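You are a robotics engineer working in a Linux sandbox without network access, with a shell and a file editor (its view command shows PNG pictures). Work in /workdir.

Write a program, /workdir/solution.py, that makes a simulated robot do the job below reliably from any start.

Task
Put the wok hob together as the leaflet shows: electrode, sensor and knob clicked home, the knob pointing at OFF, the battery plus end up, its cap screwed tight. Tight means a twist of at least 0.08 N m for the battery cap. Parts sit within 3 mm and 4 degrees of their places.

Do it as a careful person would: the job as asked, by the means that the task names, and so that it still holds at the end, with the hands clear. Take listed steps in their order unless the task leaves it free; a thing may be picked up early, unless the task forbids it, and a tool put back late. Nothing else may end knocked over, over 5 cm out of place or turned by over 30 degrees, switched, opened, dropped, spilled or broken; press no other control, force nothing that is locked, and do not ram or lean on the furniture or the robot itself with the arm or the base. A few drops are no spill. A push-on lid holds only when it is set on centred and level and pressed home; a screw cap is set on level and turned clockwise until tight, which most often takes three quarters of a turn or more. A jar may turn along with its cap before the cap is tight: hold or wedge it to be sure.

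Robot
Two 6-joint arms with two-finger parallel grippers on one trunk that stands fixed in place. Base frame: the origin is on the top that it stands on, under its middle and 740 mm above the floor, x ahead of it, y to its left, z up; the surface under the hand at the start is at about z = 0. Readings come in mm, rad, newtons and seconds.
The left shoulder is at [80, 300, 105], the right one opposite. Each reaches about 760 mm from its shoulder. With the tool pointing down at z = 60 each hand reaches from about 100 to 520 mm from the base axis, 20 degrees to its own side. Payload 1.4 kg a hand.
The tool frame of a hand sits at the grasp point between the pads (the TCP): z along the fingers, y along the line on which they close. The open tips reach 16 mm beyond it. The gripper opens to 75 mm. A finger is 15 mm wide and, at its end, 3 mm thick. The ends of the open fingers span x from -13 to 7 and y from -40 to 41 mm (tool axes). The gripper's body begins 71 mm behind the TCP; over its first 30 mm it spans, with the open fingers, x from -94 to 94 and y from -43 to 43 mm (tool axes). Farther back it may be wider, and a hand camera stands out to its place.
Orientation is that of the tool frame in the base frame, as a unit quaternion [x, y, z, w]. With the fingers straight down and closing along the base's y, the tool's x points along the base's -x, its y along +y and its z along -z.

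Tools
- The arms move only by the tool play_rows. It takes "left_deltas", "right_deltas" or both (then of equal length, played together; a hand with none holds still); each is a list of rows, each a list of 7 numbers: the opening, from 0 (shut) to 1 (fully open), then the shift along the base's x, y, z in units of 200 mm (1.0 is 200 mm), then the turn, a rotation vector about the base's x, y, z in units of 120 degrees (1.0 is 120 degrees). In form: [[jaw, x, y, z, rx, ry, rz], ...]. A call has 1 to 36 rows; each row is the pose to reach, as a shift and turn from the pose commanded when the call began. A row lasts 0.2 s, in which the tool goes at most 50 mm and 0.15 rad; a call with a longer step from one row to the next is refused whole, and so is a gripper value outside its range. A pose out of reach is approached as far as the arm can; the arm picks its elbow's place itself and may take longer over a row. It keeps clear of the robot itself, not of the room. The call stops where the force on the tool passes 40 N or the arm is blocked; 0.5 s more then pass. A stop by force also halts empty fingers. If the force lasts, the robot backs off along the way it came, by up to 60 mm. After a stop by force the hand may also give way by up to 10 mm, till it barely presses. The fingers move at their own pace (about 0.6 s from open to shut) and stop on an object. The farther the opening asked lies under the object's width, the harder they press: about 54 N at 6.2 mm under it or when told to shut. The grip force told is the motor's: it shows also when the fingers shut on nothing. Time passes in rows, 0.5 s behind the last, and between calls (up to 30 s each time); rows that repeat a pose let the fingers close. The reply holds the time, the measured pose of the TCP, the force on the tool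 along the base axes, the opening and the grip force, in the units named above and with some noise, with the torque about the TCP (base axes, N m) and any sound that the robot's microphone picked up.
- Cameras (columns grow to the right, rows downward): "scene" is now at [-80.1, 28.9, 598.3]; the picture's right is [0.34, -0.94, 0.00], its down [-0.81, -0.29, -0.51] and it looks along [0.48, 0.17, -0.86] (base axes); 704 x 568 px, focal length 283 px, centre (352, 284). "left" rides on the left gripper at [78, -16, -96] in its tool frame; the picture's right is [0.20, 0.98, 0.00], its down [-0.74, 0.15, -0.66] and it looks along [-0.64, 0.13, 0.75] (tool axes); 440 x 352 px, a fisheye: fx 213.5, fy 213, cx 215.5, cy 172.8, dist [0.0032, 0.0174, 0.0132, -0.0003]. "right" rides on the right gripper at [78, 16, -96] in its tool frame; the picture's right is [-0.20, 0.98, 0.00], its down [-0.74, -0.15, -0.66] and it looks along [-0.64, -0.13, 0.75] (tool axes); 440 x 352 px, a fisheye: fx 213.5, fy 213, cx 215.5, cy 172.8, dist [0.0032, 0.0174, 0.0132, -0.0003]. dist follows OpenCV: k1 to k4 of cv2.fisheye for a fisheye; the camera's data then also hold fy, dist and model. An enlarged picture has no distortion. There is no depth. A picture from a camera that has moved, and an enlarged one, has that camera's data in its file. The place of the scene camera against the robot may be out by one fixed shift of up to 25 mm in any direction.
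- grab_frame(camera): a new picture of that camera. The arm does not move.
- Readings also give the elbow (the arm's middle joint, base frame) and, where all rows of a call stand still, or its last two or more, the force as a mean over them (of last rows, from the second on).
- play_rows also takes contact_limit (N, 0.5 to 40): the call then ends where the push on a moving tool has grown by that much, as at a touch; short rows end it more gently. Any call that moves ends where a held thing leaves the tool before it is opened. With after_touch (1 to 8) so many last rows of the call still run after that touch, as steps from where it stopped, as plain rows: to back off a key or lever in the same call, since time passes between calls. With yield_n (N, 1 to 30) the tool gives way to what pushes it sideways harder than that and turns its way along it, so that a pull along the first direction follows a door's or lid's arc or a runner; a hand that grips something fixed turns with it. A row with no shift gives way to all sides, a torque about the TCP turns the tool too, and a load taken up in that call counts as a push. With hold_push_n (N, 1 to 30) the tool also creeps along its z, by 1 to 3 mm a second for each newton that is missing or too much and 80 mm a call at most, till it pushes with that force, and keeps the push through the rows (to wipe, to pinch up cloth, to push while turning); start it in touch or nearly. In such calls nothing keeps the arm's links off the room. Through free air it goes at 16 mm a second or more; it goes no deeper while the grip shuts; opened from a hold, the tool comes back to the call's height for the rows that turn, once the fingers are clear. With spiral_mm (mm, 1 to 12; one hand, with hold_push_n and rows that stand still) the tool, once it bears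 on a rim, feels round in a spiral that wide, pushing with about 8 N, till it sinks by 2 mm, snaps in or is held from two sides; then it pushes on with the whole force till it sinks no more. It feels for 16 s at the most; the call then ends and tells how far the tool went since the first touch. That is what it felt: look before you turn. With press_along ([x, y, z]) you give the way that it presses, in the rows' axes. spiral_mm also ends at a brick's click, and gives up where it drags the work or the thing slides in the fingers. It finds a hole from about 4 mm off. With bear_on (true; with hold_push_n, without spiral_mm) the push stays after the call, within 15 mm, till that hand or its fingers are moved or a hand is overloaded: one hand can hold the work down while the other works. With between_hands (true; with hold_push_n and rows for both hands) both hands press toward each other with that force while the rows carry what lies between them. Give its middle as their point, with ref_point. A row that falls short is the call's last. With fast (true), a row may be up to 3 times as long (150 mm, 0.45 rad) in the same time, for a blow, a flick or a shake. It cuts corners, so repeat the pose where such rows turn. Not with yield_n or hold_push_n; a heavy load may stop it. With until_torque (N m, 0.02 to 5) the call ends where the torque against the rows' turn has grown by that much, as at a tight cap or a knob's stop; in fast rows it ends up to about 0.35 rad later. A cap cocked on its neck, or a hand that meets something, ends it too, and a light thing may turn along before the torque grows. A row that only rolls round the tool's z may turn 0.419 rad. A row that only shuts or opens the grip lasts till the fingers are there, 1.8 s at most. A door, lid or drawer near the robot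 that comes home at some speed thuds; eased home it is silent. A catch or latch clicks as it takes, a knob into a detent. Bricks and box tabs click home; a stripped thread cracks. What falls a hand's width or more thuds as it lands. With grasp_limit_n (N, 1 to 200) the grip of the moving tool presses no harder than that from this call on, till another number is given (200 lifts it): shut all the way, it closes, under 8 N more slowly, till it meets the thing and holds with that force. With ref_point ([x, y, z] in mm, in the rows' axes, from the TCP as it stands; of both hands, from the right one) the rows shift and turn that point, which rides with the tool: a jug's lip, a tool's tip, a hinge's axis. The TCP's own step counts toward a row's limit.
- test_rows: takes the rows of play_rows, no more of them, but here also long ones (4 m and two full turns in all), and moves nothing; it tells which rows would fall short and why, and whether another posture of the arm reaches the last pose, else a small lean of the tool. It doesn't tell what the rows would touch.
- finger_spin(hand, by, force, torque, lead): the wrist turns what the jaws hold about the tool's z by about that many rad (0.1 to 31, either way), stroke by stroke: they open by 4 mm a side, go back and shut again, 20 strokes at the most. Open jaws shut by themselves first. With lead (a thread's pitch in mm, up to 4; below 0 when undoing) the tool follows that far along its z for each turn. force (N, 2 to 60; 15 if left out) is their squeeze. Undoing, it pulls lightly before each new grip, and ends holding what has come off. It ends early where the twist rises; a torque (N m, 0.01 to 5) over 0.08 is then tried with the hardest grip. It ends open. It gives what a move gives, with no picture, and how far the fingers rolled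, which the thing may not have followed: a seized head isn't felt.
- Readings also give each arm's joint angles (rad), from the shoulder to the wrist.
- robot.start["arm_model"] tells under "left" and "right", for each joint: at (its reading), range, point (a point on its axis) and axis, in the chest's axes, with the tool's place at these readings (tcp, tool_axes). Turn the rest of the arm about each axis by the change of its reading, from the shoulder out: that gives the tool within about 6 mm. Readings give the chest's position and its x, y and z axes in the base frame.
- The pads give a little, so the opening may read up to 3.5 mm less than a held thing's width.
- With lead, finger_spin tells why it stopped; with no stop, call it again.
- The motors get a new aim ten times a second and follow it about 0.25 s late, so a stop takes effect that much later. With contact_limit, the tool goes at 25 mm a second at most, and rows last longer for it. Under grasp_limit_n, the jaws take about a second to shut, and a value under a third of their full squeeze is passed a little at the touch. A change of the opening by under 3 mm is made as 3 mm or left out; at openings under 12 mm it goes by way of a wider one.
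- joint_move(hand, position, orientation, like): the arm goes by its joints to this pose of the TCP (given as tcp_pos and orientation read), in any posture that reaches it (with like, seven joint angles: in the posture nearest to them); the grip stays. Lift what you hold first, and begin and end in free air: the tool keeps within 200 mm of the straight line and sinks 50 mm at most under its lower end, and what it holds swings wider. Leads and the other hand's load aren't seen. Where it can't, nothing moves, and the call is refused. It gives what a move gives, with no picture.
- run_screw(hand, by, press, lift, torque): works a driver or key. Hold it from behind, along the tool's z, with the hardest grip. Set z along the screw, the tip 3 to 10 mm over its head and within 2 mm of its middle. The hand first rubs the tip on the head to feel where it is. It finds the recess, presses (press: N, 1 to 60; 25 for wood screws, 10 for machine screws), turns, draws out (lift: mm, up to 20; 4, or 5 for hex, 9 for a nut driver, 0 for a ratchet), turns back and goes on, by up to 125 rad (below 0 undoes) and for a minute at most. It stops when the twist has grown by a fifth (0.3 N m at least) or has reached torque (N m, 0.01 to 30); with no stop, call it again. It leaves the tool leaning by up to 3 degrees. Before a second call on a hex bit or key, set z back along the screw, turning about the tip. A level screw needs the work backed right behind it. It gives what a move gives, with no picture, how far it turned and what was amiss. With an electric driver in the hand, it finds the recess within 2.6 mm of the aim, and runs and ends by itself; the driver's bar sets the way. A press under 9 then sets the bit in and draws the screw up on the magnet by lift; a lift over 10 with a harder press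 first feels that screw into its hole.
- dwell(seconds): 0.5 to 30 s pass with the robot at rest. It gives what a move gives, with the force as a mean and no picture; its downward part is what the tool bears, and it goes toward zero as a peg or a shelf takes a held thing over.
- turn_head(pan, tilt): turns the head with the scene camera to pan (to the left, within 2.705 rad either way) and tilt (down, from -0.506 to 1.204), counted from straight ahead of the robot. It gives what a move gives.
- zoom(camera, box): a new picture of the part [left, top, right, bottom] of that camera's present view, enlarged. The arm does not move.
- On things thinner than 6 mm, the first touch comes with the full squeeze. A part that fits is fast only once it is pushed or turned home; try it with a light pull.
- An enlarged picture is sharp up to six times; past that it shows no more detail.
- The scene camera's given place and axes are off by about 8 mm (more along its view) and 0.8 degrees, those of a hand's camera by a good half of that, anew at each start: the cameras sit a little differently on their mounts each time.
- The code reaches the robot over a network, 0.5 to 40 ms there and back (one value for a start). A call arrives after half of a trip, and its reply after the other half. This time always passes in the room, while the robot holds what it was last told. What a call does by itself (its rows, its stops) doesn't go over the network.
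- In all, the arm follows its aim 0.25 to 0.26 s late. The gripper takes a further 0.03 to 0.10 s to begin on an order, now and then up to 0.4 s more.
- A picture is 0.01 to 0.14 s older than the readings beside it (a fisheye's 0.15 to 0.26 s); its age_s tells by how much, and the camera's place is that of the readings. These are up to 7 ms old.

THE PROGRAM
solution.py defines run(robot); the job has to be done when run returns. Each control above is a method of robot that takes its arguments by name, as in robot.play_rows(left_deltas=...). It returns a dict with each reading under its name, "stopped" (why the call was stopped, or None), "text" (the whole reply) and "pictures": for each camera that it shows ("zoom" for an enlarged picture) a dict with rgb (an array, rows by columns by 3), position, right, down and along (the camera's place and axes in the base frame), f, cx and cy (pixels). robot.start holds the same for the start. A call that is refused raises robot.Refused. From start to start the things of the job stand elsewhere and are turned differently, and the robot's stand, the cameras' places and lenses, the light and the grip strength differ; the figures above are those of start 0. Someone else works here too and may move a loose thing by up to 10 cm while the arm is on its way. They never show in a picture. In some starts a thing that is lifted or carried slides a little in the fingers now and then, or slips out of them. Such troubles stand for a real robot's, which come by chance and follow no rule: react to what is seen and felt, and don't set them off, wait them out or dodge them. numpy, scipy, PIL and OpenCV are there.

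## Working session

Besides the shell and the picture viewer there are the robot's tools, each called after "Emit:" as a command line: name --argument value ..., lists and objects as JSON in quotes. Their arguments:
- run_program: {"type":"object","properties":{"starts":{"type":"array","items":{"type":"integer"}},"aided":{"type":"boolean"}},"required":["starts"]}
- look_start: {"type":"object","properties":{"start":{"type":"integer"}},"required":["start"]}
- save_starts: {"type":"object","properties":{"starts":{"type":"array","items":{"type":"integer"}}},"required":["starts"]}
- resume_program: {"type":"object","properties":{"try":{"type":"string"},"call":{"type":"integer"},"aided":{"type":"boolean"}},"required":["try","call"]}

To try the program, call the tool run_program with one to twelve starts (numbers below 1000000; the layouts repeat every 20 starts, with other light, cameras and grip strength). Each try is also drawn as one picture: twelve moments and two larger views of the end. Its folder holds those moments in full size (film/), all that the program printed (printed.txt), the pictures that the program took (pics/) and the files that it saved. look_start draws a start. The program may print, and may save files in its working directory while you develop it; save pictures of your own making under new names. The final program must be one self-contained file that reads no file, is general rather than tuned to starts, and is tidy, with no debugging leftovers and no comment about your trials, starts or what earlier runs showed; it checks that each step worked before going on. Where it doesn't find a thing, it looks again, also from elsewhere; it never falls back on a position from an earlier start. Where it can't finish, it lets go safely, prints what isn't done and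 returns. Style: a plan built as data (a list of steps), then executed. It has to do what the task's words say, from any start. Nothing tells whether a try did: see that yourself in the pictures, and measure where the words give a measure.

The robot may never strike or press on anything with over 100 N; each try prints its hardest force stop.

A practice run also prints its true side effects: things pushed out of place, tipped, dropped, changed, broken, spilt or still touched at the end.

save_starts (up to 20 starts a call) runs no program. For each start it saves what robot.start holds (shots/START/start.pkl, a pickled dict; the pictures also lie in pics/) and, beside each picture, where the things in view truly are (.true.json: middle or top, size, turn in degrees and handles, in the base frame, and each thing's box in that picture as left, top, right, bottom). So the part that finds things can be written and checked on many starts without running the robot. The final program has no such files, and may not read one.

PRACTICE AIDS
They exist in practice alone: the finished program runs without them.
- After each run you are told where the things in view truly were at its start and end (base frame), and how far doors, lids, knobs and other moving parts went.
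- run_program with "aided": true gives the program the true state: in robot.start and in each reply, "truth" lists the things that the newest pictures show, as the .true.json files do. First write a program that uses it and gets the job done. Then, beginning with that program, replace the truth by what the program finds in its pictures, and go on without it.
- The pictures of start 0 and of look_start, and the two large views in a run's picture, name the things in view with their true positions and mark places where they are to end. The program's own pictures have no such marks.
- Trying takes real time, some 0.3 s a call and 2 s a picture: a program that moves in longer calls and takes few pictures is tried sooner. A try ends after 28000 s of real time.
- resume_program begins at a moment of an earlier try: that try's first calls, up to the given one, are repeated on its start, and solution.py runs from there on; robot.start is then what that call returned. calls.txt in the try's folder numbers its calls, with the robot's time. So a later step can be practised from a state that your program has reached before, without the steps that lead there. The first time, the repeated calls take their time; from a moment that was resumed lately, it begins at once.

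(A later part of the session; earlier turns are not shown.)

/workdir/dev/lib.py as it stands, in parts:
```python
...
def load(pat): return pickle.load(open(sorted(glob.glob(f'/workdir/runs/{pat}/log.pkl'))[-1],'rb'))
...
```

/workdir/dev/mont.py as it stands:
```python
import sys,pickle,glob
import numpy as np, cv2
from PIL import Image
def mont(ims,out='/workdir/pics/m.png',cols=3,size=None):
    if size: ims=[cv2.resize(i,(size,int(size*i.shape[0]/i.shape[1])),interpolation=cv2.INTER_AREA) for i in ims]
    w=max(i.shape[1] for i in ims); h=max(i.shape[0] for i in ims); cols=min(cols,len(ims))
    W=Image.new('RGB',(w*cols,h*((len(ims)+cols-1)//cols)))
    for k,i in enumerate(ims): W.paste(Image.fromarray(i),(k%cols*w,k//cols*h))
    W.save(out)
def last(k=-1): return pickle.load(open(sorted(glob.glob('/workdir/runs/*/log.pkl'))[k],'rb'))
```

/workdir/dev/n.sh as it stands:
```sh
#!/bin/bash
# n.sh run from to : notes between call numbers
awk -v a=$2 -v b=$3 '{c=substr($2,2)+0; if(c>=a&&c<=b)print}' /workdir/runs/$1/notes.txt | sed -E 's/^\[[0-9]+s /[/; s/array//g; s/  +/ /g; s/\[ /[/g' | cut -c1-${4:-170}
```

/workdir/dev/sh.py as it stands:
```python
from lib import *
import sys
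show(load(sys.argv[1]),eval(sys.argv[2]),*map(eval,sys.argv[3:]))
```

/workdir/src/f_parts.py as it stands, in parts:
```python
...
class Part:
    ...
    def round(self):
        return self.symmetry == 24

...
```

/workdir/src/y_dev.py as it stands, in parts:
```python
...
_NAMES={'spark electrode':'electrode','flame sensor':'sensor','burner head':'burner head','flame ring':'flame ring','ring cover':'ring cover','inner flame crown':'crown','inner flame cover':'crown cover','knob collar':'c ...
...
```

```bash
cd /workdir/dev; ./n.sh 017_start15 602 734 190; python3 sh.py 017_start15 '[219,221,229,231,233,242,244,246,250,252]' 380 5
```

```text
[c602 v219] crown cover cost 3.09 [('L', 38, 42, 1.1, '')]
[c605 v221] measure crown cover [219, 220] 0.84 [0.88 1. ] [96, 19] x [-0.32 -0.32 -0.6 ] [-0.06 0.26 0.01] cam [1.32 0.59 -0.01] hob [0. 0.]
[c605 v221] true (([-211., -244., 8.]), -31.0, 0, [0.0, 16.0]) [-211.35 -244.58 7.38]
[c609 v221] > play_rows None ['left hand out of reach, approached as far as the arm can: row 1 (row 1: the arm would meet the other arm; short by 4.0 mm and 0.0 rad)']
[c609 v221] settle 4 [-3.77 1.08 -4.77] [0.61 0.33 -0.41]
[c610 v221] > play_rows None ['left hand out of reach, approached as far as the arm can: row 1 (row 1: the arm would meet the other arm; short by 6.0 mm and 0.0 rad)']
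[c611 v221] > play_rows None ['left hand out of reach, approached as far as the arm can: row 1 (row 1: the arm would meet the other arm; short by 6.0 mm and 0.0 rad)']
[c612 v221] > play_rows None ['left hand out of reach, approached as far as the arm can: row 1 (row 1: the arm would meet the other arm; short by 6.0 mm and 0.0 rad)']
[c612 v221] settle 3 [-3.93 1.03 -18.69] [0.6 0.33 -0.42]
[c618 v223] measure crown cover [221, 222] 0.89 [0.91 0.98] [85, 55] x [0.33 0.32 -0.19] [0.13 0.03 -0.01] cam [0.46 -0.33 1.29] hob [0. 0.]
[c618 v223] PUT crown cover [346.86 -125.81 0.48 0. ] (([-211., -244., 8.]), -31.0, 0, [0.0, 16.0])
[c618 v223] TROUBLE the fingers do not get down around the crown cover
[c618 v223] STATE
[c619 v224] HOB 0.59 [0.07 -0.09 -0. -0. -0. 0.04]
[c621 v225] HOB WIDE 0.98 [-0.03 0.02 0. -0. -0. -0.01]
[c623 v227] crown cover cost 3.33 [('L', 45, 42, 1.2, '')]
[c626 v229] measure crown cover [227, 228] 0.86 [0.88 1. ] [83, 36] x [0.16 -0.27 0.2 ] [-0.14 -0.14 0.01] cam [1.67 -0.51 0.4 ] hob [0. 1.]
[c626 v229] true (([-211., -244., 8.]), -31.0, 0, [0.0, 16.0]) [-210.85 -244.53 7.39]
[c633 v229] settle 7 [-0.34 -0.21 -1.4 ] [0.42 -0.09 -0.1 ]
[c641 v229] settle 8 [-0.14 0.21 0.85] [-0.1 -0.07 0.12]
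[c642 v229] grip 40.60 53.40 [-0.1, 0.5, -0.4]
[c645 v231] measure crown cover [229, 230] 0.58 [0.62 0. ] [111, 0] x [-0.07 2.97 1.63] [-2.21 -0.15 0.02] cam [0.09 0.02 1.66] hob [0. 0.]
[c645 v231] measure crown cover [229, 230] 0.32 [0.35 0. ] [107, 0] x [-0.18 -0.41 0.27] [3.23 -1.39 0.09] cam [-0.02 0.33 0.01] hob [0. 0.]
[c645 v231] measure crown cover [229, 230] 0.33 [0.35 0.5 ] [118, 6] x [-1.6 7.33 0.74] [4.5 0.18 0.08] cam [0.14 -0.26 3.12] hob [0. 0.]
[c645 v231] measure crown cover [229, 230] 0.15 [0.16 0. ] [80, 1] x [-0.72 0.88 0.9 ] [-0.81 3.05 -1.09] cam [0.07 0.2 0.69] hob [0. 0.]
[c645 v231] measure crown cover [229, 230] 0.38 [0.4 0. ] [104, 0] x [-0.31 -1.02 0.02] [-0.88 2.33 0.95] cam [-0.04 0.43 -0.27] hob [0. 0.]
[c645 v231] measure crown cover [229, 230] 0.34 [0.36 0. ] [107, 0] x [-1.13 -0.63 1.23] [3.03 -1.56 0.12] cam [0.11 0.21 0.05] hob [0. 0.]
[c645 v231] measure crown cover [229, 230] 0.22 [0.2 0.7] [138, 10] x [-0.15 -2.66 1.42] [-2.47 2.08 0.4 ] cam [-0.83 0.03 0.7 ] hob [0. 0.]
[c645 v231] measure crown cover [229, 230] 0.35 [0.38 0. ] [102, 0] x [0.59 5.85 1.26] [1.78 -2.35 0.75] cam [0.09 -0.06 2.88] hob [0. 0.]
[c645 v231] true (([-212., -243., 31.]), -31.0, 1, [22.0, 40.0]) [-210.97 -240.63 32.57] 1.06
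[c645 v231] SLID [5.04 0.91 -2.42] [-0.35 2.11 -0.11]
[c645 v231] crown cover cost 0.46 [('L', 43, 42, 0.0, '')]
[c651 v231] settle 5 [0.1 -1.41 -1.44] [-0.15 -0.09 -0.09]
[c653 v233] measure crown cover [231, 232] 0.50 [0.57 0. ] [152, 13] x [-1.56 -0.16 -0.41] [0.88 2.7 0.01] cam [-0.43 -0.53 -0.72] hob [0. 0.96]
[c653 v233] measure crown cover [231, 232] 0.34 [0.39 0.18] [95, 11] x [5.71 -0.87 -2.19] [1. 0.44 0.15] cam [-0.43 -0.5 -0.78] hob [0. 0.96]
[c653 v233] measure crown cover [231, 232] 0.36 [0.36 0.56] [98, 18] x [-1.62 0.3 -1.62] [-0.18 2.82 0.16] cam [-0.43 -0.54 -0.73] hob [0. 0.96]
[c653 v233] measure crown cover [231, 232] 0.14 [0.17 0.08] [78, 12] x [1.42 -0.88 -0. ] [0.13 -6.65 0.69] cam [-0.43 -0.52 -0.76] hob [0. 0.96]
[c653 v233] measure crown cover [231, 232] 0.25 [0.3 0.09] [107, 23] x [-0.64 -0.95 -1.85] [-0.24 8.25 1.01] cam [-0.42 -0.53 -0.74] hob [0. 0.96]
[c653 v233] measure crown cover [231, 232] 0.30 [0.33 0.2 ] [114, 15] x [-3.39 -0.37 -0.1 ] [-0.58 3.95 -0.27] cam [-0.43 -0.55 -0.71] hob [0. 0.96]
[c653 v233] measure crown cover [231, 232] 0.49 [0.56 0. ] [153, 13] x [-1.35 -0.91 0.14] [-1.69 -6.94 -0.05] cam [-0.43 -0.52 -0.73] hob [0. 0.96]
[c653 v233] measure crown cover [231, 232] 0.35 [0.34 0.56] [91, 18] x [-3.53 -0.24 0.13] [0.22 3.57 -0.27] cam [-0.45 -0.55 -0.71] hob [0. 0.96]
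[c653 v233] measure crown cover [231, 232] 0.23 [0.24 0.25] [107, 24] x [0.22 -0.4 -0.63] [-1.64 0.27 0.67] cam [-0.43 -0.52 -0.73] hob [0. 0.96]
[c653 v233] measure crown cover [231, 232] 0.19 [0.15 0.43] [94, 21] x [0.07 -1.56 0.61] [0.23 -5.05 -0.63] cam [-0.43 -0.52 -0.74] hob [0. 0.96]
[c657 v233] h 52.57 70.97 [-3.59 0.14] [-0.23 -0.18 -0.55] [-1.3, 6.5, -3.9]
[c660 v233] > play_rows None ['heard: thud']
[c664 v235] measure crown cover [233, 234] 0.07 [0.05 0.11] [77, 56] x [-0.01 0.54 -1.02] [0.2 0.03 -0.02] cam [0.47 -0.07 0.12] hob [0. 0.]
[c664 v235] measure crown cover [233, 234] 0.08 [0.09 0.07] [77, 56] x [0.31 -0.01 -0.46] [0.28 -0.16 0.01] cam [0.46 -0.14 0.06] hob [0. 0.]
[c664 v235] measure crown cover [233, 234] 0.04 [0. 0.11] [77, 56] x [-0.43 0.62 -0.55] [-0.04 0.08 -0.01] cam [0.51 -0.3 0.02] hob [0. 0.]
[c664 v235] PUT crown cover False (([-207., -154., 8.]), 49.0, 180, [0.0, 16.0])
[c664 v235] TROUBLE the crown cover is not seen in the hand
[c664 v235] STATE
[c665 v236] HOB 0.93 [0.04 -0.01 0. 0. 0. -0. ]
[c671 v242] found crown cover 0 1.10 [-209.54 -151.95 8.32] 1.27 true (([-207., -154., 8.]), 49.0, 180, [0.0, 16.0])
[c671 v242] crown cover cost 1.74 [('L', 30, 42, 1.1, '')]
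[c674 v244] measure crown cover [242, 243] 0.87 [0.92 0.94] [84, 49] x [0.42 -0.59 -0.8 ] [-0.94 -0.44 0.09] cam [0.07 2.83 -2.34] hob [0. 0.94]
[c674 v244] true (([-207., -154., 8.]), 49.0, 180, [0.0, 16.0]) [-209.12 -152.54 7.52]
[c682 v244] settle 8 [0.11 -0.92 -0.84] [0.22 0.08 0.02]
[c690 v244] settle 8 [0.04 0.05 -1.54] [0.05 0.35 -0.17]
[c691 v244] grip 40.60 53.20 [-1.0, 0.9, 4.4]
[c694 v246] measure crown cover [244, 245] 0.63 [0.64 1. ] [91, 11] x [1.01 -2.78 -3.82] [-0.23 0.13 0. ] cam [0.16 -1.71 1.02] hob [0. 0.72]
[c694 v246] measure crown cover [244, 245] 0.28 [0.29 0.38] [73, 16] x [1.37 -2.94 -4.71] [-5.2 -3.28 0.29] cam [0.08 -1.76 0.28] hob [0. 0.72]
[c694 v246] measure crown cover [244, 245] 0.64 [0.66 1. ] [93, 11] x [1.2 -3.33 -4.41] [-9.48 -3.47 0.15] cam [0.14 -1.61 0.96] hob [0. 0.67]
[c694 v246] measure crown cover [244, 245] 0.29 [0.31 0.38] [75, 16] x [1.07 -2.07 -4.34] [5.98 0.82 0.48] cam [0.13 -1.82 0.38] hob [0. 0.72]
[c694 v246] measure crown cover [244, 245] 0.11 [0.14 0. ] [120, 23] x [-6.49 9.28 0.77] [4.01 3.33 0.61] cam [0.35 -2.31 3.06] hob [0. 0.72]
[c694 v246] measure crown cover [244, 245] 0.63 [0.64 1. ] [91, 11] x [1.65 -2.23 -4.17] [-0.23 0.14 0. ] cam [0.13 -1.69 1.02] hob [0. 0.72]
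[c694 v246] measure crown cover [244, 245] 0.52 [0.51 1. ] [87, 11] x [0.02 -0.18 -4.33] [4.83 1.26 0.02] cam [0.12 -1.65 2.57] hob [0. 0.67]
[c694 v246] measure crown cover [244, 245] 0.63 [0.64 1. ] [91, 11] x [1.23 -3.75 -3.6 ] [-9.51 -3.48 0.14] cam [0.16 -1.66 0.96] hob [0. 0.61]
[c694 v246] measure crown cover [244, 245] 0.24 [0.23 0.44] [84, 16] x [1.53 -1.03 -3.21] [3.59 0.16 0.4 ] cam [0.03 -1.78 1.64] hob [0. 0.67]
[c694 v246] measure crown cover [244, 245] 0.16 [0.18 0. ] [153, 5] x [0.57 2.21 -2.74] [0.2 1.12 0.39] cam [0.37 -1.83 1.26] hob [0. 0.72]
[c694 v246] true (([-208., -160., 26.]), 48.0, 180, [17.0, 34.0]) [-208.41 -158.62 22.02] 0.99
[c700 v246] settle 5 [0.59 -0.4 -1.99] [0.09 0.11 0.18]
[c702 v248] measure crown cover [246, 247] 0.55 [0.6 0.57] [78, 28] x [-0.62 1.71 -0.04] [-2.49 -4.02 0.01] cam [0.77 -0.06 -1.02] hob [1. 0.96]
[c702 v248] measure crown cover [246, 247] 0.50 [0.55 0.5 ] [83, 30] x [-1.28 2.36 0.02] [4.57 3.02 0.15] cam [0.76 -0.07 -1. ] hob [1. 0.96]
[c702 v248] measure crown cover [246, 247] 0.64 [0.61 0.9 ] [93, 29] x [0.17 0.94 -2.14] [-6.41 -6.67 -0. ] cam [0.73 -0.09 -1.03] hob [1. 0.96]
[c702 v248] measure crown cover [246, 247] 0.25 [0.22 0.41] [81, 29] x [-2.28 2.22 0.5 ] [-5.76 3.31 -2.49] cam [0.78 -0.03 -1.05] hob [1. 0.96]
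[c702 v248] measure crown cover [246, 247] 0.16 [0.13 0.27] [141, 44] x [-0.56 1.14 1.57] [-1.8 2.21 1.17] cam [0.79 -0.03 -1.04] hob [0.57 0.96]
[c702 v248] measure crown cover [246, 247] 0.47 [0.48 0.59] [92, 29] x [0.14 1.04 0.59] [-0.38 -1. -0. ] cam [0.74 -0.1 -0.98] hob [1. 0.96]
[c702 v248] measure crown cover [246, 247] 0.48 [0.48 0.62] [92, 29] x [0.61 0.48 0.1 ] [-0.37 -0.95 -0. ] cam [0.75 -0.09 -0.98] hob [1. 0.96]
[c702 v248] measure crown cover [246, 247] 0.25 [0.26 0.28] [90, 32] x [1.26 1.71 1.7 ] [-0.72 -2.44 0.22] cam [0.79 -0.03 -1.04] hob [1. 0.96]
[c702 v248] measure crown cover [246, 247] 0.49 [0.54 0.47] [83, 30] x [-1.26 1.65 0.08] [4.49 3.05 0.13] cam [0.77 -0.07 -1. ] hob [1. 0.96]
[c702 v248] measure crown cover [246, 247] 0.63 [0.61 0.9 ] [94, 29] x [1.24 0.49 0.27] [-6.41 -6.67 -0. ] cam [0.73 -0.09 -1.02] hob [1. 0.96]
[c702 v248] measure crown cover [246, 247] 0.63 [0.6 0.9] [95, 29] x [2.71 -0.28 0.83] [-6.41 -6.67 -0. ] cam [0.73 -0.09 -1.03] hob [1. 0.96]
[c702 v248] measure crown cover [246, 247] 0.25 [0.23 0.34] [92, 38] x [0.12 2.28 2.49] [4.41 -10.02 3.99] cam [0.8 -0.02 -1.06] hob [1. 0.96]
[c702 v248] measure crown cover [246, 247] 0.31 [0.34 0.3 ] [92, 37] x [0.3 3.32 0.39] [1.57 -4.64 1.72] cam [0.79 0.02 -1.05] hob [1. 0.96]
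[c702 v248] measure crown cover [246, 247] 0.23 [0.2 0.33] [156, 57] x [2.73 -0.57 -1.37] [-0.7 -1.05 -0.1 ] cam [0.8 0. -1.09] hob [0.61 0.96]
[c702 v248] measure crown cover [246, 247] 0.24 [0.22 0.36] [109, 39] x [3.64 -1.69 -0.23] [-5.41 -4.21 0.28] cam [0.79 -0. -1.08] hob [1. 0.96]
[c702 v248] true (([33., 2., 151.]), 72.0, 179, [142.0, 159.0]) [33.33 2.37 146.34] 1.24
[c702 v248] SLID [0.86 0.3 5.1 ] [0.11 -1.48 -0.05]
[c702 v248] crown cover cost 0.37 [('L', 31, 42, 0.0, '')]
[c708 v248] settle 5 [0.63 -0.85 -1.67] [0.1 -0.02 -0.18]
[c710 v250] measure crown cover [248, 249] 0.54 [0.62 0.41] [95, 29] x [0.46 1.4 0.27] [0.07 -0.12 0. ] cam [1.15 -0.04 -0.6 ] hob [1. 0.96]
[c710 v250] measure crown cover [248, 249] 0.45 [0.48 0.48] [83, 27] x [-1.14 2.71 2.43] [3.59 2.77 0.1 ] cam [1.16 -0.06 -0.55] hob [1. 0.95]
[c710 v250] measure crown cover [248, 249] 0.54 [0.62 0.41] [95, 29] x [1.35 0.5 0.03] [-6.97 -7.18 -0.01] cam [1.15 -0.03 -0.61] hob [1. 0.96]
[c710 v250] measure crown cover [248, 249] 0.27 [0.23 0.46] [79, 28] x [-1.29 3.09 1. ] [1.02 -0.92 0.56] cam [1.17 -0.03 -0.58] hob [1. 0.95]
[c710 v250] measure crown cover [248, 249] 0.22 [0.22 0.27] [147, 48] x [1.53 0.29 -2.34] [1.83 1.31 -0.15] cam [1.19 0.02 -0.64] hob [0.76 0.96]
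[c710 v250] measure crown cover [248, 249] 0.54 [0.62 0.41] [95, 29] x [0.47 0.36 0.39] [0.07 -0.12 0. ] cam [1.15 -0.04 -0.6 ] hob [1. 0.96]
[c710 v250] measure crown cover [248, 249] 0.44 [0.46 0.48] [89, 29] x [-2.98 3.18 0.33] [3.82 2.99 0.08] cam [1.17 -0.05 -0.54] hob [1. 0.96]
[c710 v250] measure crown cover [248, 249] 0.43 [0.47 0.45] [88, 29] x [-2.4 2.01 1.67] [3.81 2.83 0.1 ] cam [1.16 -0.05 -0.54] hob [1. 0.96]
[c710 v250] measure crown cover [248, 249] 0.54 [0.62 0.41] [95, 29] x [2.27 -0.69 1.2 ] [-6.96 -7.17 -0.01] cam [1.15 -0.03 -0.62] hob [1. 0.96]
[c710 v250] measure crown cover [248, 249] 0.39 [0.43 0.4 ] [87, 30] x [0.1 2.2 1.07] [4.68 1.96 0.78] cam [1.17 0. -0.62] hob [1. 0.95]
[c710 v250] measure crown cover [248, 249] 0.29 [0.26 0.44] [92, 39] x [0.93 1.17 0.33] [-5.34 -4.34 -0.2 ] cam [1.16 0.06 -0.7 ] hob [1. 0.94]
[c710 v250] measure crown cover [248, 249] 0.17 [0.23 0.08] [100, 52] x [-3.46 3.32 1.81] [-1.49 3.8 1.49] cam [1.19 -0.01 -0.58] hob [0.52 0.96]
[c710 v250] measure crown cover [248, 249] 0.20 [0.17 0.35] [109, 37] x [3.92 -1.24 -0.17] [-6.23 -4.27 0.56] cam [1.19 0.03 -0.64] hob [1. 0.95]
[c710 v250] true (([35., 2., 155.]), 72.0, 180, [147.0, 163.0]) [34.89 2.43 150.94] 0.11
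[c714 v250] settle 4 [-0.05 0.14 -1.11] [0.24 0.05 -0.33]
[c716 v252] measure crown cover [250, 251] 0.62 [0.59 0.81] [93, 37] x [-0.15 -0.24 -0.96] [0.05 -0.04 0. ] cam [-0.25 -0.8 0.28] hob [1. 0.96]
[c716 v252] measure crown cover [250, 251] 0.43 [0.44 0.52] [79, 33] x [-1.12 0.77 0.78] [3.37 2.25 0.14] cam [-0.24 -0.8 0.28] hob [0.92 0.96]
[c716 v252] measure crown cover [250, 251] 0.62 [0.6 0.81] [94, 37] x [0.75 -1.14 -1.19] [-6.93 -7.15 0.01] cam [-0.24 -0.79 0.28] hob [1. 0.96]
[c716 v252] measure crown cover [250, 251] 0.32 [0.33 0.35] [78, 34] x [-1.55 1.16 -0.92] [0.62 1.04 -0.13] cam [-0.24 -0.77 0.23] hob [1. 0.96]
[c716 v252] measure crown cover [250, 251] 0.20 [0.16 0.34] [147, 56] x [0.8 -1.02 -3.4 ] [2.29 0.81 -0.43] cam [-0.25 -0.78 0.25] hob [1. 0.96]
[c716 v252] measure crown cover [250, 251] 0.62 [0.59 0.81] [93, 37] x [0.31 0.2 -0.49] [0.05 -0.04 0. ] cam [-0.25 -0.8 0.28] hob [1. 0.96]
[c716 v252] measure crown cover [250, 251] 0.39 [0.45 0.34] [87, 32] x [-3. 1.87 -0.94] [3.28 3.43 -0.03] cam [-0.25 -0.82 0.3 ] hob [1. 0.96]
[c716 v252] measure crown cover [250, 251] 0.18 [0.2 0.18] [92, 38] x [-3.16 3.28 1.47] [0.28 0.09 0.03] cam [-0.26 -0.81 0.26] hob [1. 0.96]
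[c716 v252] measure crown cover [250, 251] 0.18 [0.14 0.34] [95, 38] x [2.51 -2.6 -3.06] [-0.13 0.91 0.12] cam [-0.21 -0.72 0.19] hob [0.55 0.96]
[c716 v252] measure crown cover [250, 251] 0.62 [0.6 0.81] [94, 37] x [2.38 -0.81 0.58] [-6.93 -7.15 0.01] cam [-0.24 -0.79 0.28] hob [1. 0.96]
[c716 v252] measure crown cover [250, 251] 0.45 [0.46 0.58] [70, 26] x [0.78 -0.27 -1.51] [-0.26 -4.22 1.14] cam [-0.22 -0.74 0.18] hob [1. 0.96]
[c716 v252] measure crown cover [250, 251] 0.46 [0.46 0.57] [82, 30] x [1.3 0.38 -0.28] [0.54 -3.61 1.19] cam [-0.2 -0.69 0.17] hob [1. 0.96]
[c716 v252] measure crown cover [250, 251] 0.16 [0.14 0.25] [148, 63] x [-1.36 0.84 -0.13] [3.36 0.6 -0.8 ] cam [-0.25 -0.78 0.24] hob [0.47 0.96]
[c716 v252] measure crown cover [250, 251] 0.26 [0.19 0.49] [149, 59] x [1.24 -0.8 -1.95] [-4.24 0.6 1.41] cam [-0.22 -0.72 0.19] hob [0.52 0.96]
[c716 v252] true (([35., 0., 148.]), 72.0, 180, [140.0, 156.0]) [34.9 -0.13 143.17] 0.18
[c717 v252] h 8.67 9.28 [0.12 0.14] [0.12 0.02 -0.01] [1.7, -0.4, -0.1]
[c718 v252] h 7.17 7.18 [-0.01 0.33] [0.13 0.01 -0.03] [1.5, -2.3, 0.5]
[c719 v252] h 5.67 4.57 [-0.33 0.37] [0.11 -0.02 -0.06] [2.5, -2.4, 0.0]
[c720 v252] h 4.17 3.58 [0.23 0.3 ] [0.07 -0.1 -0.11] [2.3, -1.5, -0.1]
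[c721 v252] h 1.17 1.78 [-0.44 0.65] [0.29 0.14 -0.11] [2.4, -2.7, 1.1]
[c722 v252] h -1.83 1.84 [-0.05 0.92] [0.36 0.48 -0.09] [3.1, -1.8, 1.8]
[c723 v252] h -4.83 1.91 [-0.44 0.79] [0.76 0.9 -0.15] [4.1, -2.9, 4.0]
[c724 v252] F 2 [-0.19 0.37 1.97 -0.45 -0.55 0.2 ] [-1.3, 1.0, -0.2] [-0.01, -0.02, -0.05]
[c725 v252] F 4 [-1.13 0.23 1.9 -0.2 -0.35 0.12] [-4.7, 3.4, 0.3] [-0.01, -0.01, -0.04]
[c726 v252] F 6 [-0.89 0.46 2.24 -0.26 -0.42 0.15] [0.4, -1.2, 5.9] [0.02, 0.02, -0.02]
[c727 v252] F 8 [-0.99 0.59 2.61 -0.3 -0.56 0.07] [0.2, -0.6, 6.6] [0.03, 0.02, -0.01]
[c734 v254] measure crown cover [252, 253] 0.68 [0.74 0.67] [89, 55] x [-1.52 -0.51 1.94] [0.08 -0.07 -0. ] cam [0.05 0.18 -0.42] hob [0.88 0.95]
[c734 v254] measure crown cover [252, 253] 0.67 [0.73 0.67] [89, 55] x [-0.5 -1.11 -0.61] [0.4 0.5 0.01] cam [0.04 0.21 -0.45] hob [0.88 0.95]
[c734 v254] measure crown cover [252, 253] 0.67 [0.73 0.67] [89, 55] x [-1.07 0.81 1.41] [0.08 -0.07 -0. ] cam [0.04 0.18 -0.43] hob [0.88 0.95]
[c734 v254] measure crown cover [252, 253] 0.67 [0.73 0.67] [89, 55] x [-1.77 0.15 1.6 ] [0.07 -0.07 -0. ] cam [0.05 0.17 -0.43] hob [0.88 0.95]
[c734 v254] measure crown cover [252, 253] 0.67 [0.73 0.67] [89, 55] x [0.38 -0.29 -0.29] [0.39 0.5 0.01] cam [0.03 0.21 -0.46] hob [0.88 0.95]
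[c734 v254] measure crown cover [252, 253] 0.67 [0.73 0.67] [89, 55] x [-0.04 0.04 -0.24] [0.39 0.5 0.01] cam [0.04 0.21 -0.45] hob [0.88 0.95]
[c734 v254] PUT crown cover [1.61 1.94 0.1 0. ] (([33., 0., 140.]), 73.0, 180, [132.0, 148.0])
[c734 v254] STATE
```

View /workdir/pics/m.png

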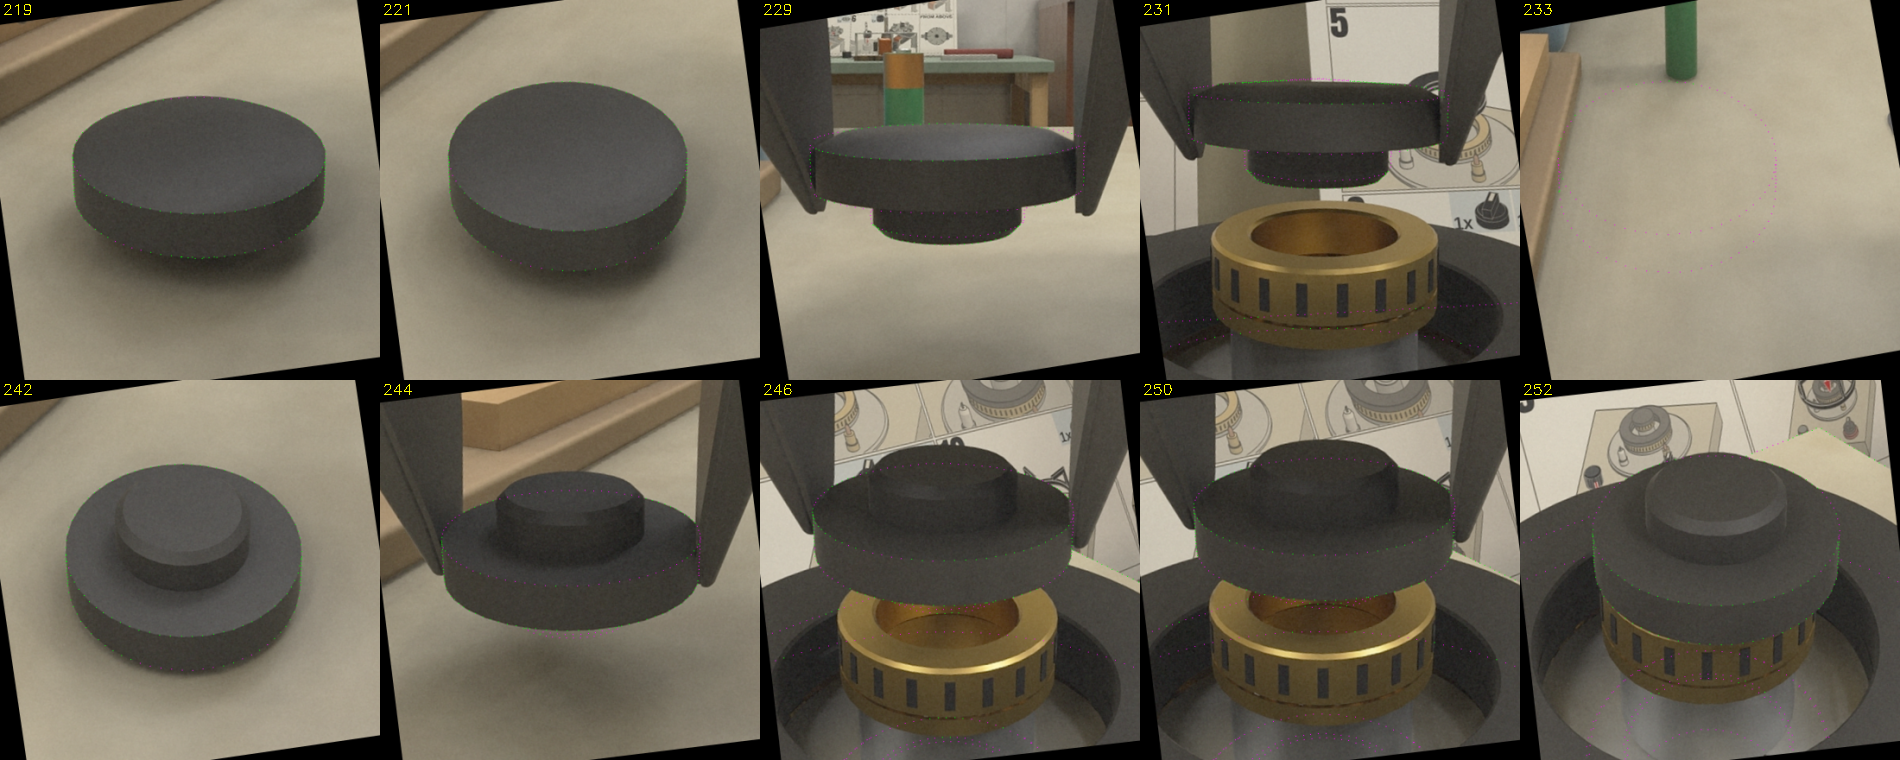

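```bash
cd /workdir/dev; cat > calls.py <<'E'
from lib import *
import sys,lib
L=load(sys.argv[1]); name=sys.argv[4] if len(sys.argv)>4 else ''
for i in range(int(sys.argv[2])-1,int(sys.argv[3])):
    c=L['calls'][i]
    if c['name']!='play_rows': continue
    h=[k for k in c['kw']][0].split('_')[0]; r=c['r']; rows=np.array(c['kw'][h+'_deltas'])
    t=[t for t in r.get('truth') or [] if lib._NAMES.get(t['name'])==name]
    print(i+1,h[0],len(rows),(rows[-1]*[75,200,200,200,120,120,120]).round().astype(int).tolist(),r[h+'_tcp_pos'],r[h+'_force'],r[h+'_opening'],t and (t[0]['centre'],t[0]['tilt']),r['stopped'] or '')
E
python3 calls.py 017_start15 651 662 'crown cover'; for k in 0 11; do echo == $k; ./n.sh 017_start$k 0 9999 150| grep -E "cost|PUT|TROUBLE|SLID|STALL|GONE| > " | grep -v measure | head -32; done
```

```text
651 l 1 [0, -1, 0, -4, 0, 0, 0] [411.5, -9.0, 151.8] [1.4, -1.5, 0.8] 40.6 ([410.0, -19.0, 148.0], 5) 
654 l 2 [0, 0, 0, 0, 0, 0, 0] [411.4, -8.9, 151.6] [1.8, -1.3, -0.3] 40.6 ([410.0, -19.0, 148.0], 5) 
655 l 2 [0, 1, 0, 16, 0, 0, 0] [411.9, -8.6, 167.9] [-1.1, 1.7, -2.6] 40.6 ([410.0, -19.0, 164.0], 5) 
656 l 22 [0, -232, -243, -99, -4, 0, -83] [182.1, -247.6, 70.6] [-0.8, 2.8, -1.7] 40.6 ([170.0, -261.0, 62.0], 3) 
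657 l 3 [0, 6, 3, 22, 0, 0, 1] [185.7, -247.6, 85.8] [-1.3, 6.5, -3.9] 40.6 ([170.0, -262.0, 77.0], 3) 
658 l 2 [0, 3, 5, 9, 2, 1, 1] [189.6, -241.8, 100.7] [-0.3, 2.6, -2.1] 40.6 ([175.0, -256.0, 91.0], 5) 
659 l 3 [0, 5, 2, 23, 0, 0, 0] [194.8, -241.1, 124.4] [-1.7, 3.8, -2.9] 40.6 ([179.0, -256.0, 116.0], 5) 
660 l 2 [54, 0, 0, 0, 0, 0, 0] [193.9, -239.5, 123.6] [-0.4, -0.6, 0.9] 53.8 ([165.0, -174.0, 8.0], 180) 
661 l 2 [54, 1, 0, 15, 0, 0, 0] [195.8, -243.2, 144.7] [-1.0, 3.3, -1.5] 53.8 ([165.0, -174.0, 8.0], 180) 
662 l 3 [54, 1, 0, 19, 0, 0, 0] [196.1, -243.0, 164.6] [-2.7, 3.0, -1.8] 53.8 ([165.0, -174.0, 8.0], 180) 
== 0
[c69 v49] electrode cost 13.24 [('L', 105, 12.4, 0.9, [-235.0, -58.0, 6.0]), ('L', 68, 12.4, 0.9, '')]
[c99 v57] PUT electrode [254.34 -89.41 89.75 0. ] (([-235., -75., 6.]), 180.0, 90, [-1.0, 13.0])
[c102 v60] electrode cost 4.00 [('L', 68, 12.4, 0.7, '')]
[c164 v72] > play_rows None ['heard: snap']
[c171 v74] PUT electrode [0.26 0.09 0.21 0. ] (([-11., 44., 97.]), 114.0, 0, [79.0, 114.0])
[c174 v77] sensor cost 17.68 [('R', -30, 37, 3.7, [-235.0, -218.0, 6.0]), ('R', 68, 13, 0.9, '')]
[c190 v81] PUT sensor [299.35 -78.74 90.01 0. ] (([-150., -309., 18.]), -7.0, 90, [10.0, 27.0])
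[c190 v81] TROUBLE the fingers do not get down around the sensor
[c193 v84] sensor cost 12.71 [('L', -77, 37, 0.3, [-235.0, -218.0, 6.0]), ('R', 68, 13, 0.9, '')]
[c223 v90] SLID [-2.63 -1.88 -0.2 ] [-0.19 0.17 21.79]
[c223 v90] sensor cost 12.62 [('L', -75, 37, 0.0, [-235.0, -218.0, 6.0]), ('R', 68, 13, 0.9, '')]
[c240 v94] PUT sensor [273.5 -90.53 90.28 0. ] (([-235., -200., 6.]), 0.0, 90, [-2.0, 15.0])
[c243 v97] sensor cost 4.00 [('R', 68, 13, 0.9, '')]
[c290 v107] > play_rows None ['heard: snap']
[c297 v109] PUT sensor [0.04 0.08 0.24 0. ] (([-11., -44., 98.]), -14.0, 0, [79.0, 116.0])
[c300 v112] burner head cost 1.45 [('L', 30, 32, 0.7, '')]
[c350 v124] PUT burner head [0.68 -1.15 0.34 0. ] (([36., 0., 100.]), -71.0, 0, [80.0, 120.0])
[c353 v127] flame ring cost 3.33 [('R', 38, 13.8, 1.9, '')]
[c393 v137] PUT flame ring [0.94 -0.12 0.09 0. ] (([35., 1., 105.]), -15.0, 0, [98.0, 112.0])
[c396 v140] ring cover cost 1.89 [('L', 38, 20.8, 1.1, '')]
[c462 v154] PUT ring cover [1.53 0.05 0.04 0. ] (([36., 1., 113.]), -30.0, 0, [106.0, 120.0])
[c465 v157] crown cost 1.53 [('L', 23, 38, 0.9, '')]
[c513 v167] PUT crown [0.3 0.06 0.16 0. ] (([36., 0., 121.]), -54.0, 0, [110.0, 132.0])
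[c516 v170] crown cover cost 1.65 [('L', 23, 42, 1.2, '')]
[c538 v176] PUT crown cover False (([-82., -258., 20.]), 167.0, 0, [12.0, 28.0])
[c545 v183] crown cover cost 1.74 [('L', 23, 42, 1.2, '')]
[c581 v193] PUT crown cover False (([36., 1., 133.]), 165.0, 0, [125.0, 141.0])
[c585 v197] GONE crown [35.98 0.6 121.06] (([36., 1., 121.]), -54.0, 0, [110.0, 132.0])
[c769 v343] TROUBLE the crown is not to be found
[c921 v461] TROUBLE the crown is not to be found
[c1085 v585] TROUBLE the crown is not to be found
[c1237 v703] TROUBLE the crown is not to be found
== 11
[c93 v67] electrode cost 12.08 [('R', 88, 35, 0.3, [-63.0, -188.0, 18.0]), ('L', 68, 12.4, 0.9, '')]
[c110 v73] SLID [-2.9 -0.04 0.52] [2.9 5.38 9.41]
[c110 v73] electrode cost 11.67 [('R', 56, 35, 0.0, [-63.0, -188.0, 18.0]), ('L', 68, 12.4, 0.9, '')]
[c128 v77] PUT electrode [251.16 -78.02 90.01 0. ] (([-75., -199., 18.]), 135.0, 90, [9.0, 27.0])
[c131 v80] electrode cost 3.83 [('L', 68, 12.4, 0.9, '')]
[c163 v88] > play_rows None ['heard: snap']
[c170 v90] PUT electrode [0.18 -0.02 0.08 0. ] (([-11., 44., 97.]), 165.0, 0, [79.0, 114.0])
[c173 v93] sensor cost 4.61 [('R', 68, 13, 1.2, '')]
[c254 v105] > play_rows None ['stops so far: 1']
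[c255 v105] > play_rows None ['stops so far: 1']
[c256 v105] > play_rows None ['stops so far: 1']
[c257 v105] > play_rows None ['stops so far: 1']
[c258 v105] > play_rows None ['stops so far: 1']
[c260 v107] PUT sensor [0.22 1.32 0.07 0. ] (([-11., -44., 99.]), -66.0, 0, [80.0, 117.0])
[c260 v107] TROUBLE the right arm was stopped: stopped in row 5 (right hand): the arm was blocked (hand on something outside); the commanded pose is n
[c263 v110] sensor cost 1.26 [('L', 15, 13, 0.8, '')]
[c264 v110] > play_rows None ['stops so far: 1']
[c265 v110] > play_rows None ['stops so far: 1']
[c268 v112] > play_rows None ['stops so far: 1']
[c269 v112] > play_rows None ['stops so far: 1']
[c270 v112] > play_rows None ['stops so far: 1']
[c271 v112] > play_rows None ['stops so far: 1']
[c272 v112] > play_rows None ['stops so far: 1']
[c273 v112] > play_rows None ['stops so far: 1']
[c274 v112] > play_rows None ['stops so far: 1']
[c275 v112] > play_rows None ['stops so far: 1']
[c276 v112] > play_rows None ['stops so far: 1']
[c277 v112] > play_rows None ['stops so far: 1']
[c278 v112] > play_rows None ['stops so far: 1']
[c279 v112] > play_rows None ['stops so far: 1']
[c280 v112] > play_rows None ['stops so far: 1']
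[c281 v112] > play_rows None ['stops so far: 1']
```

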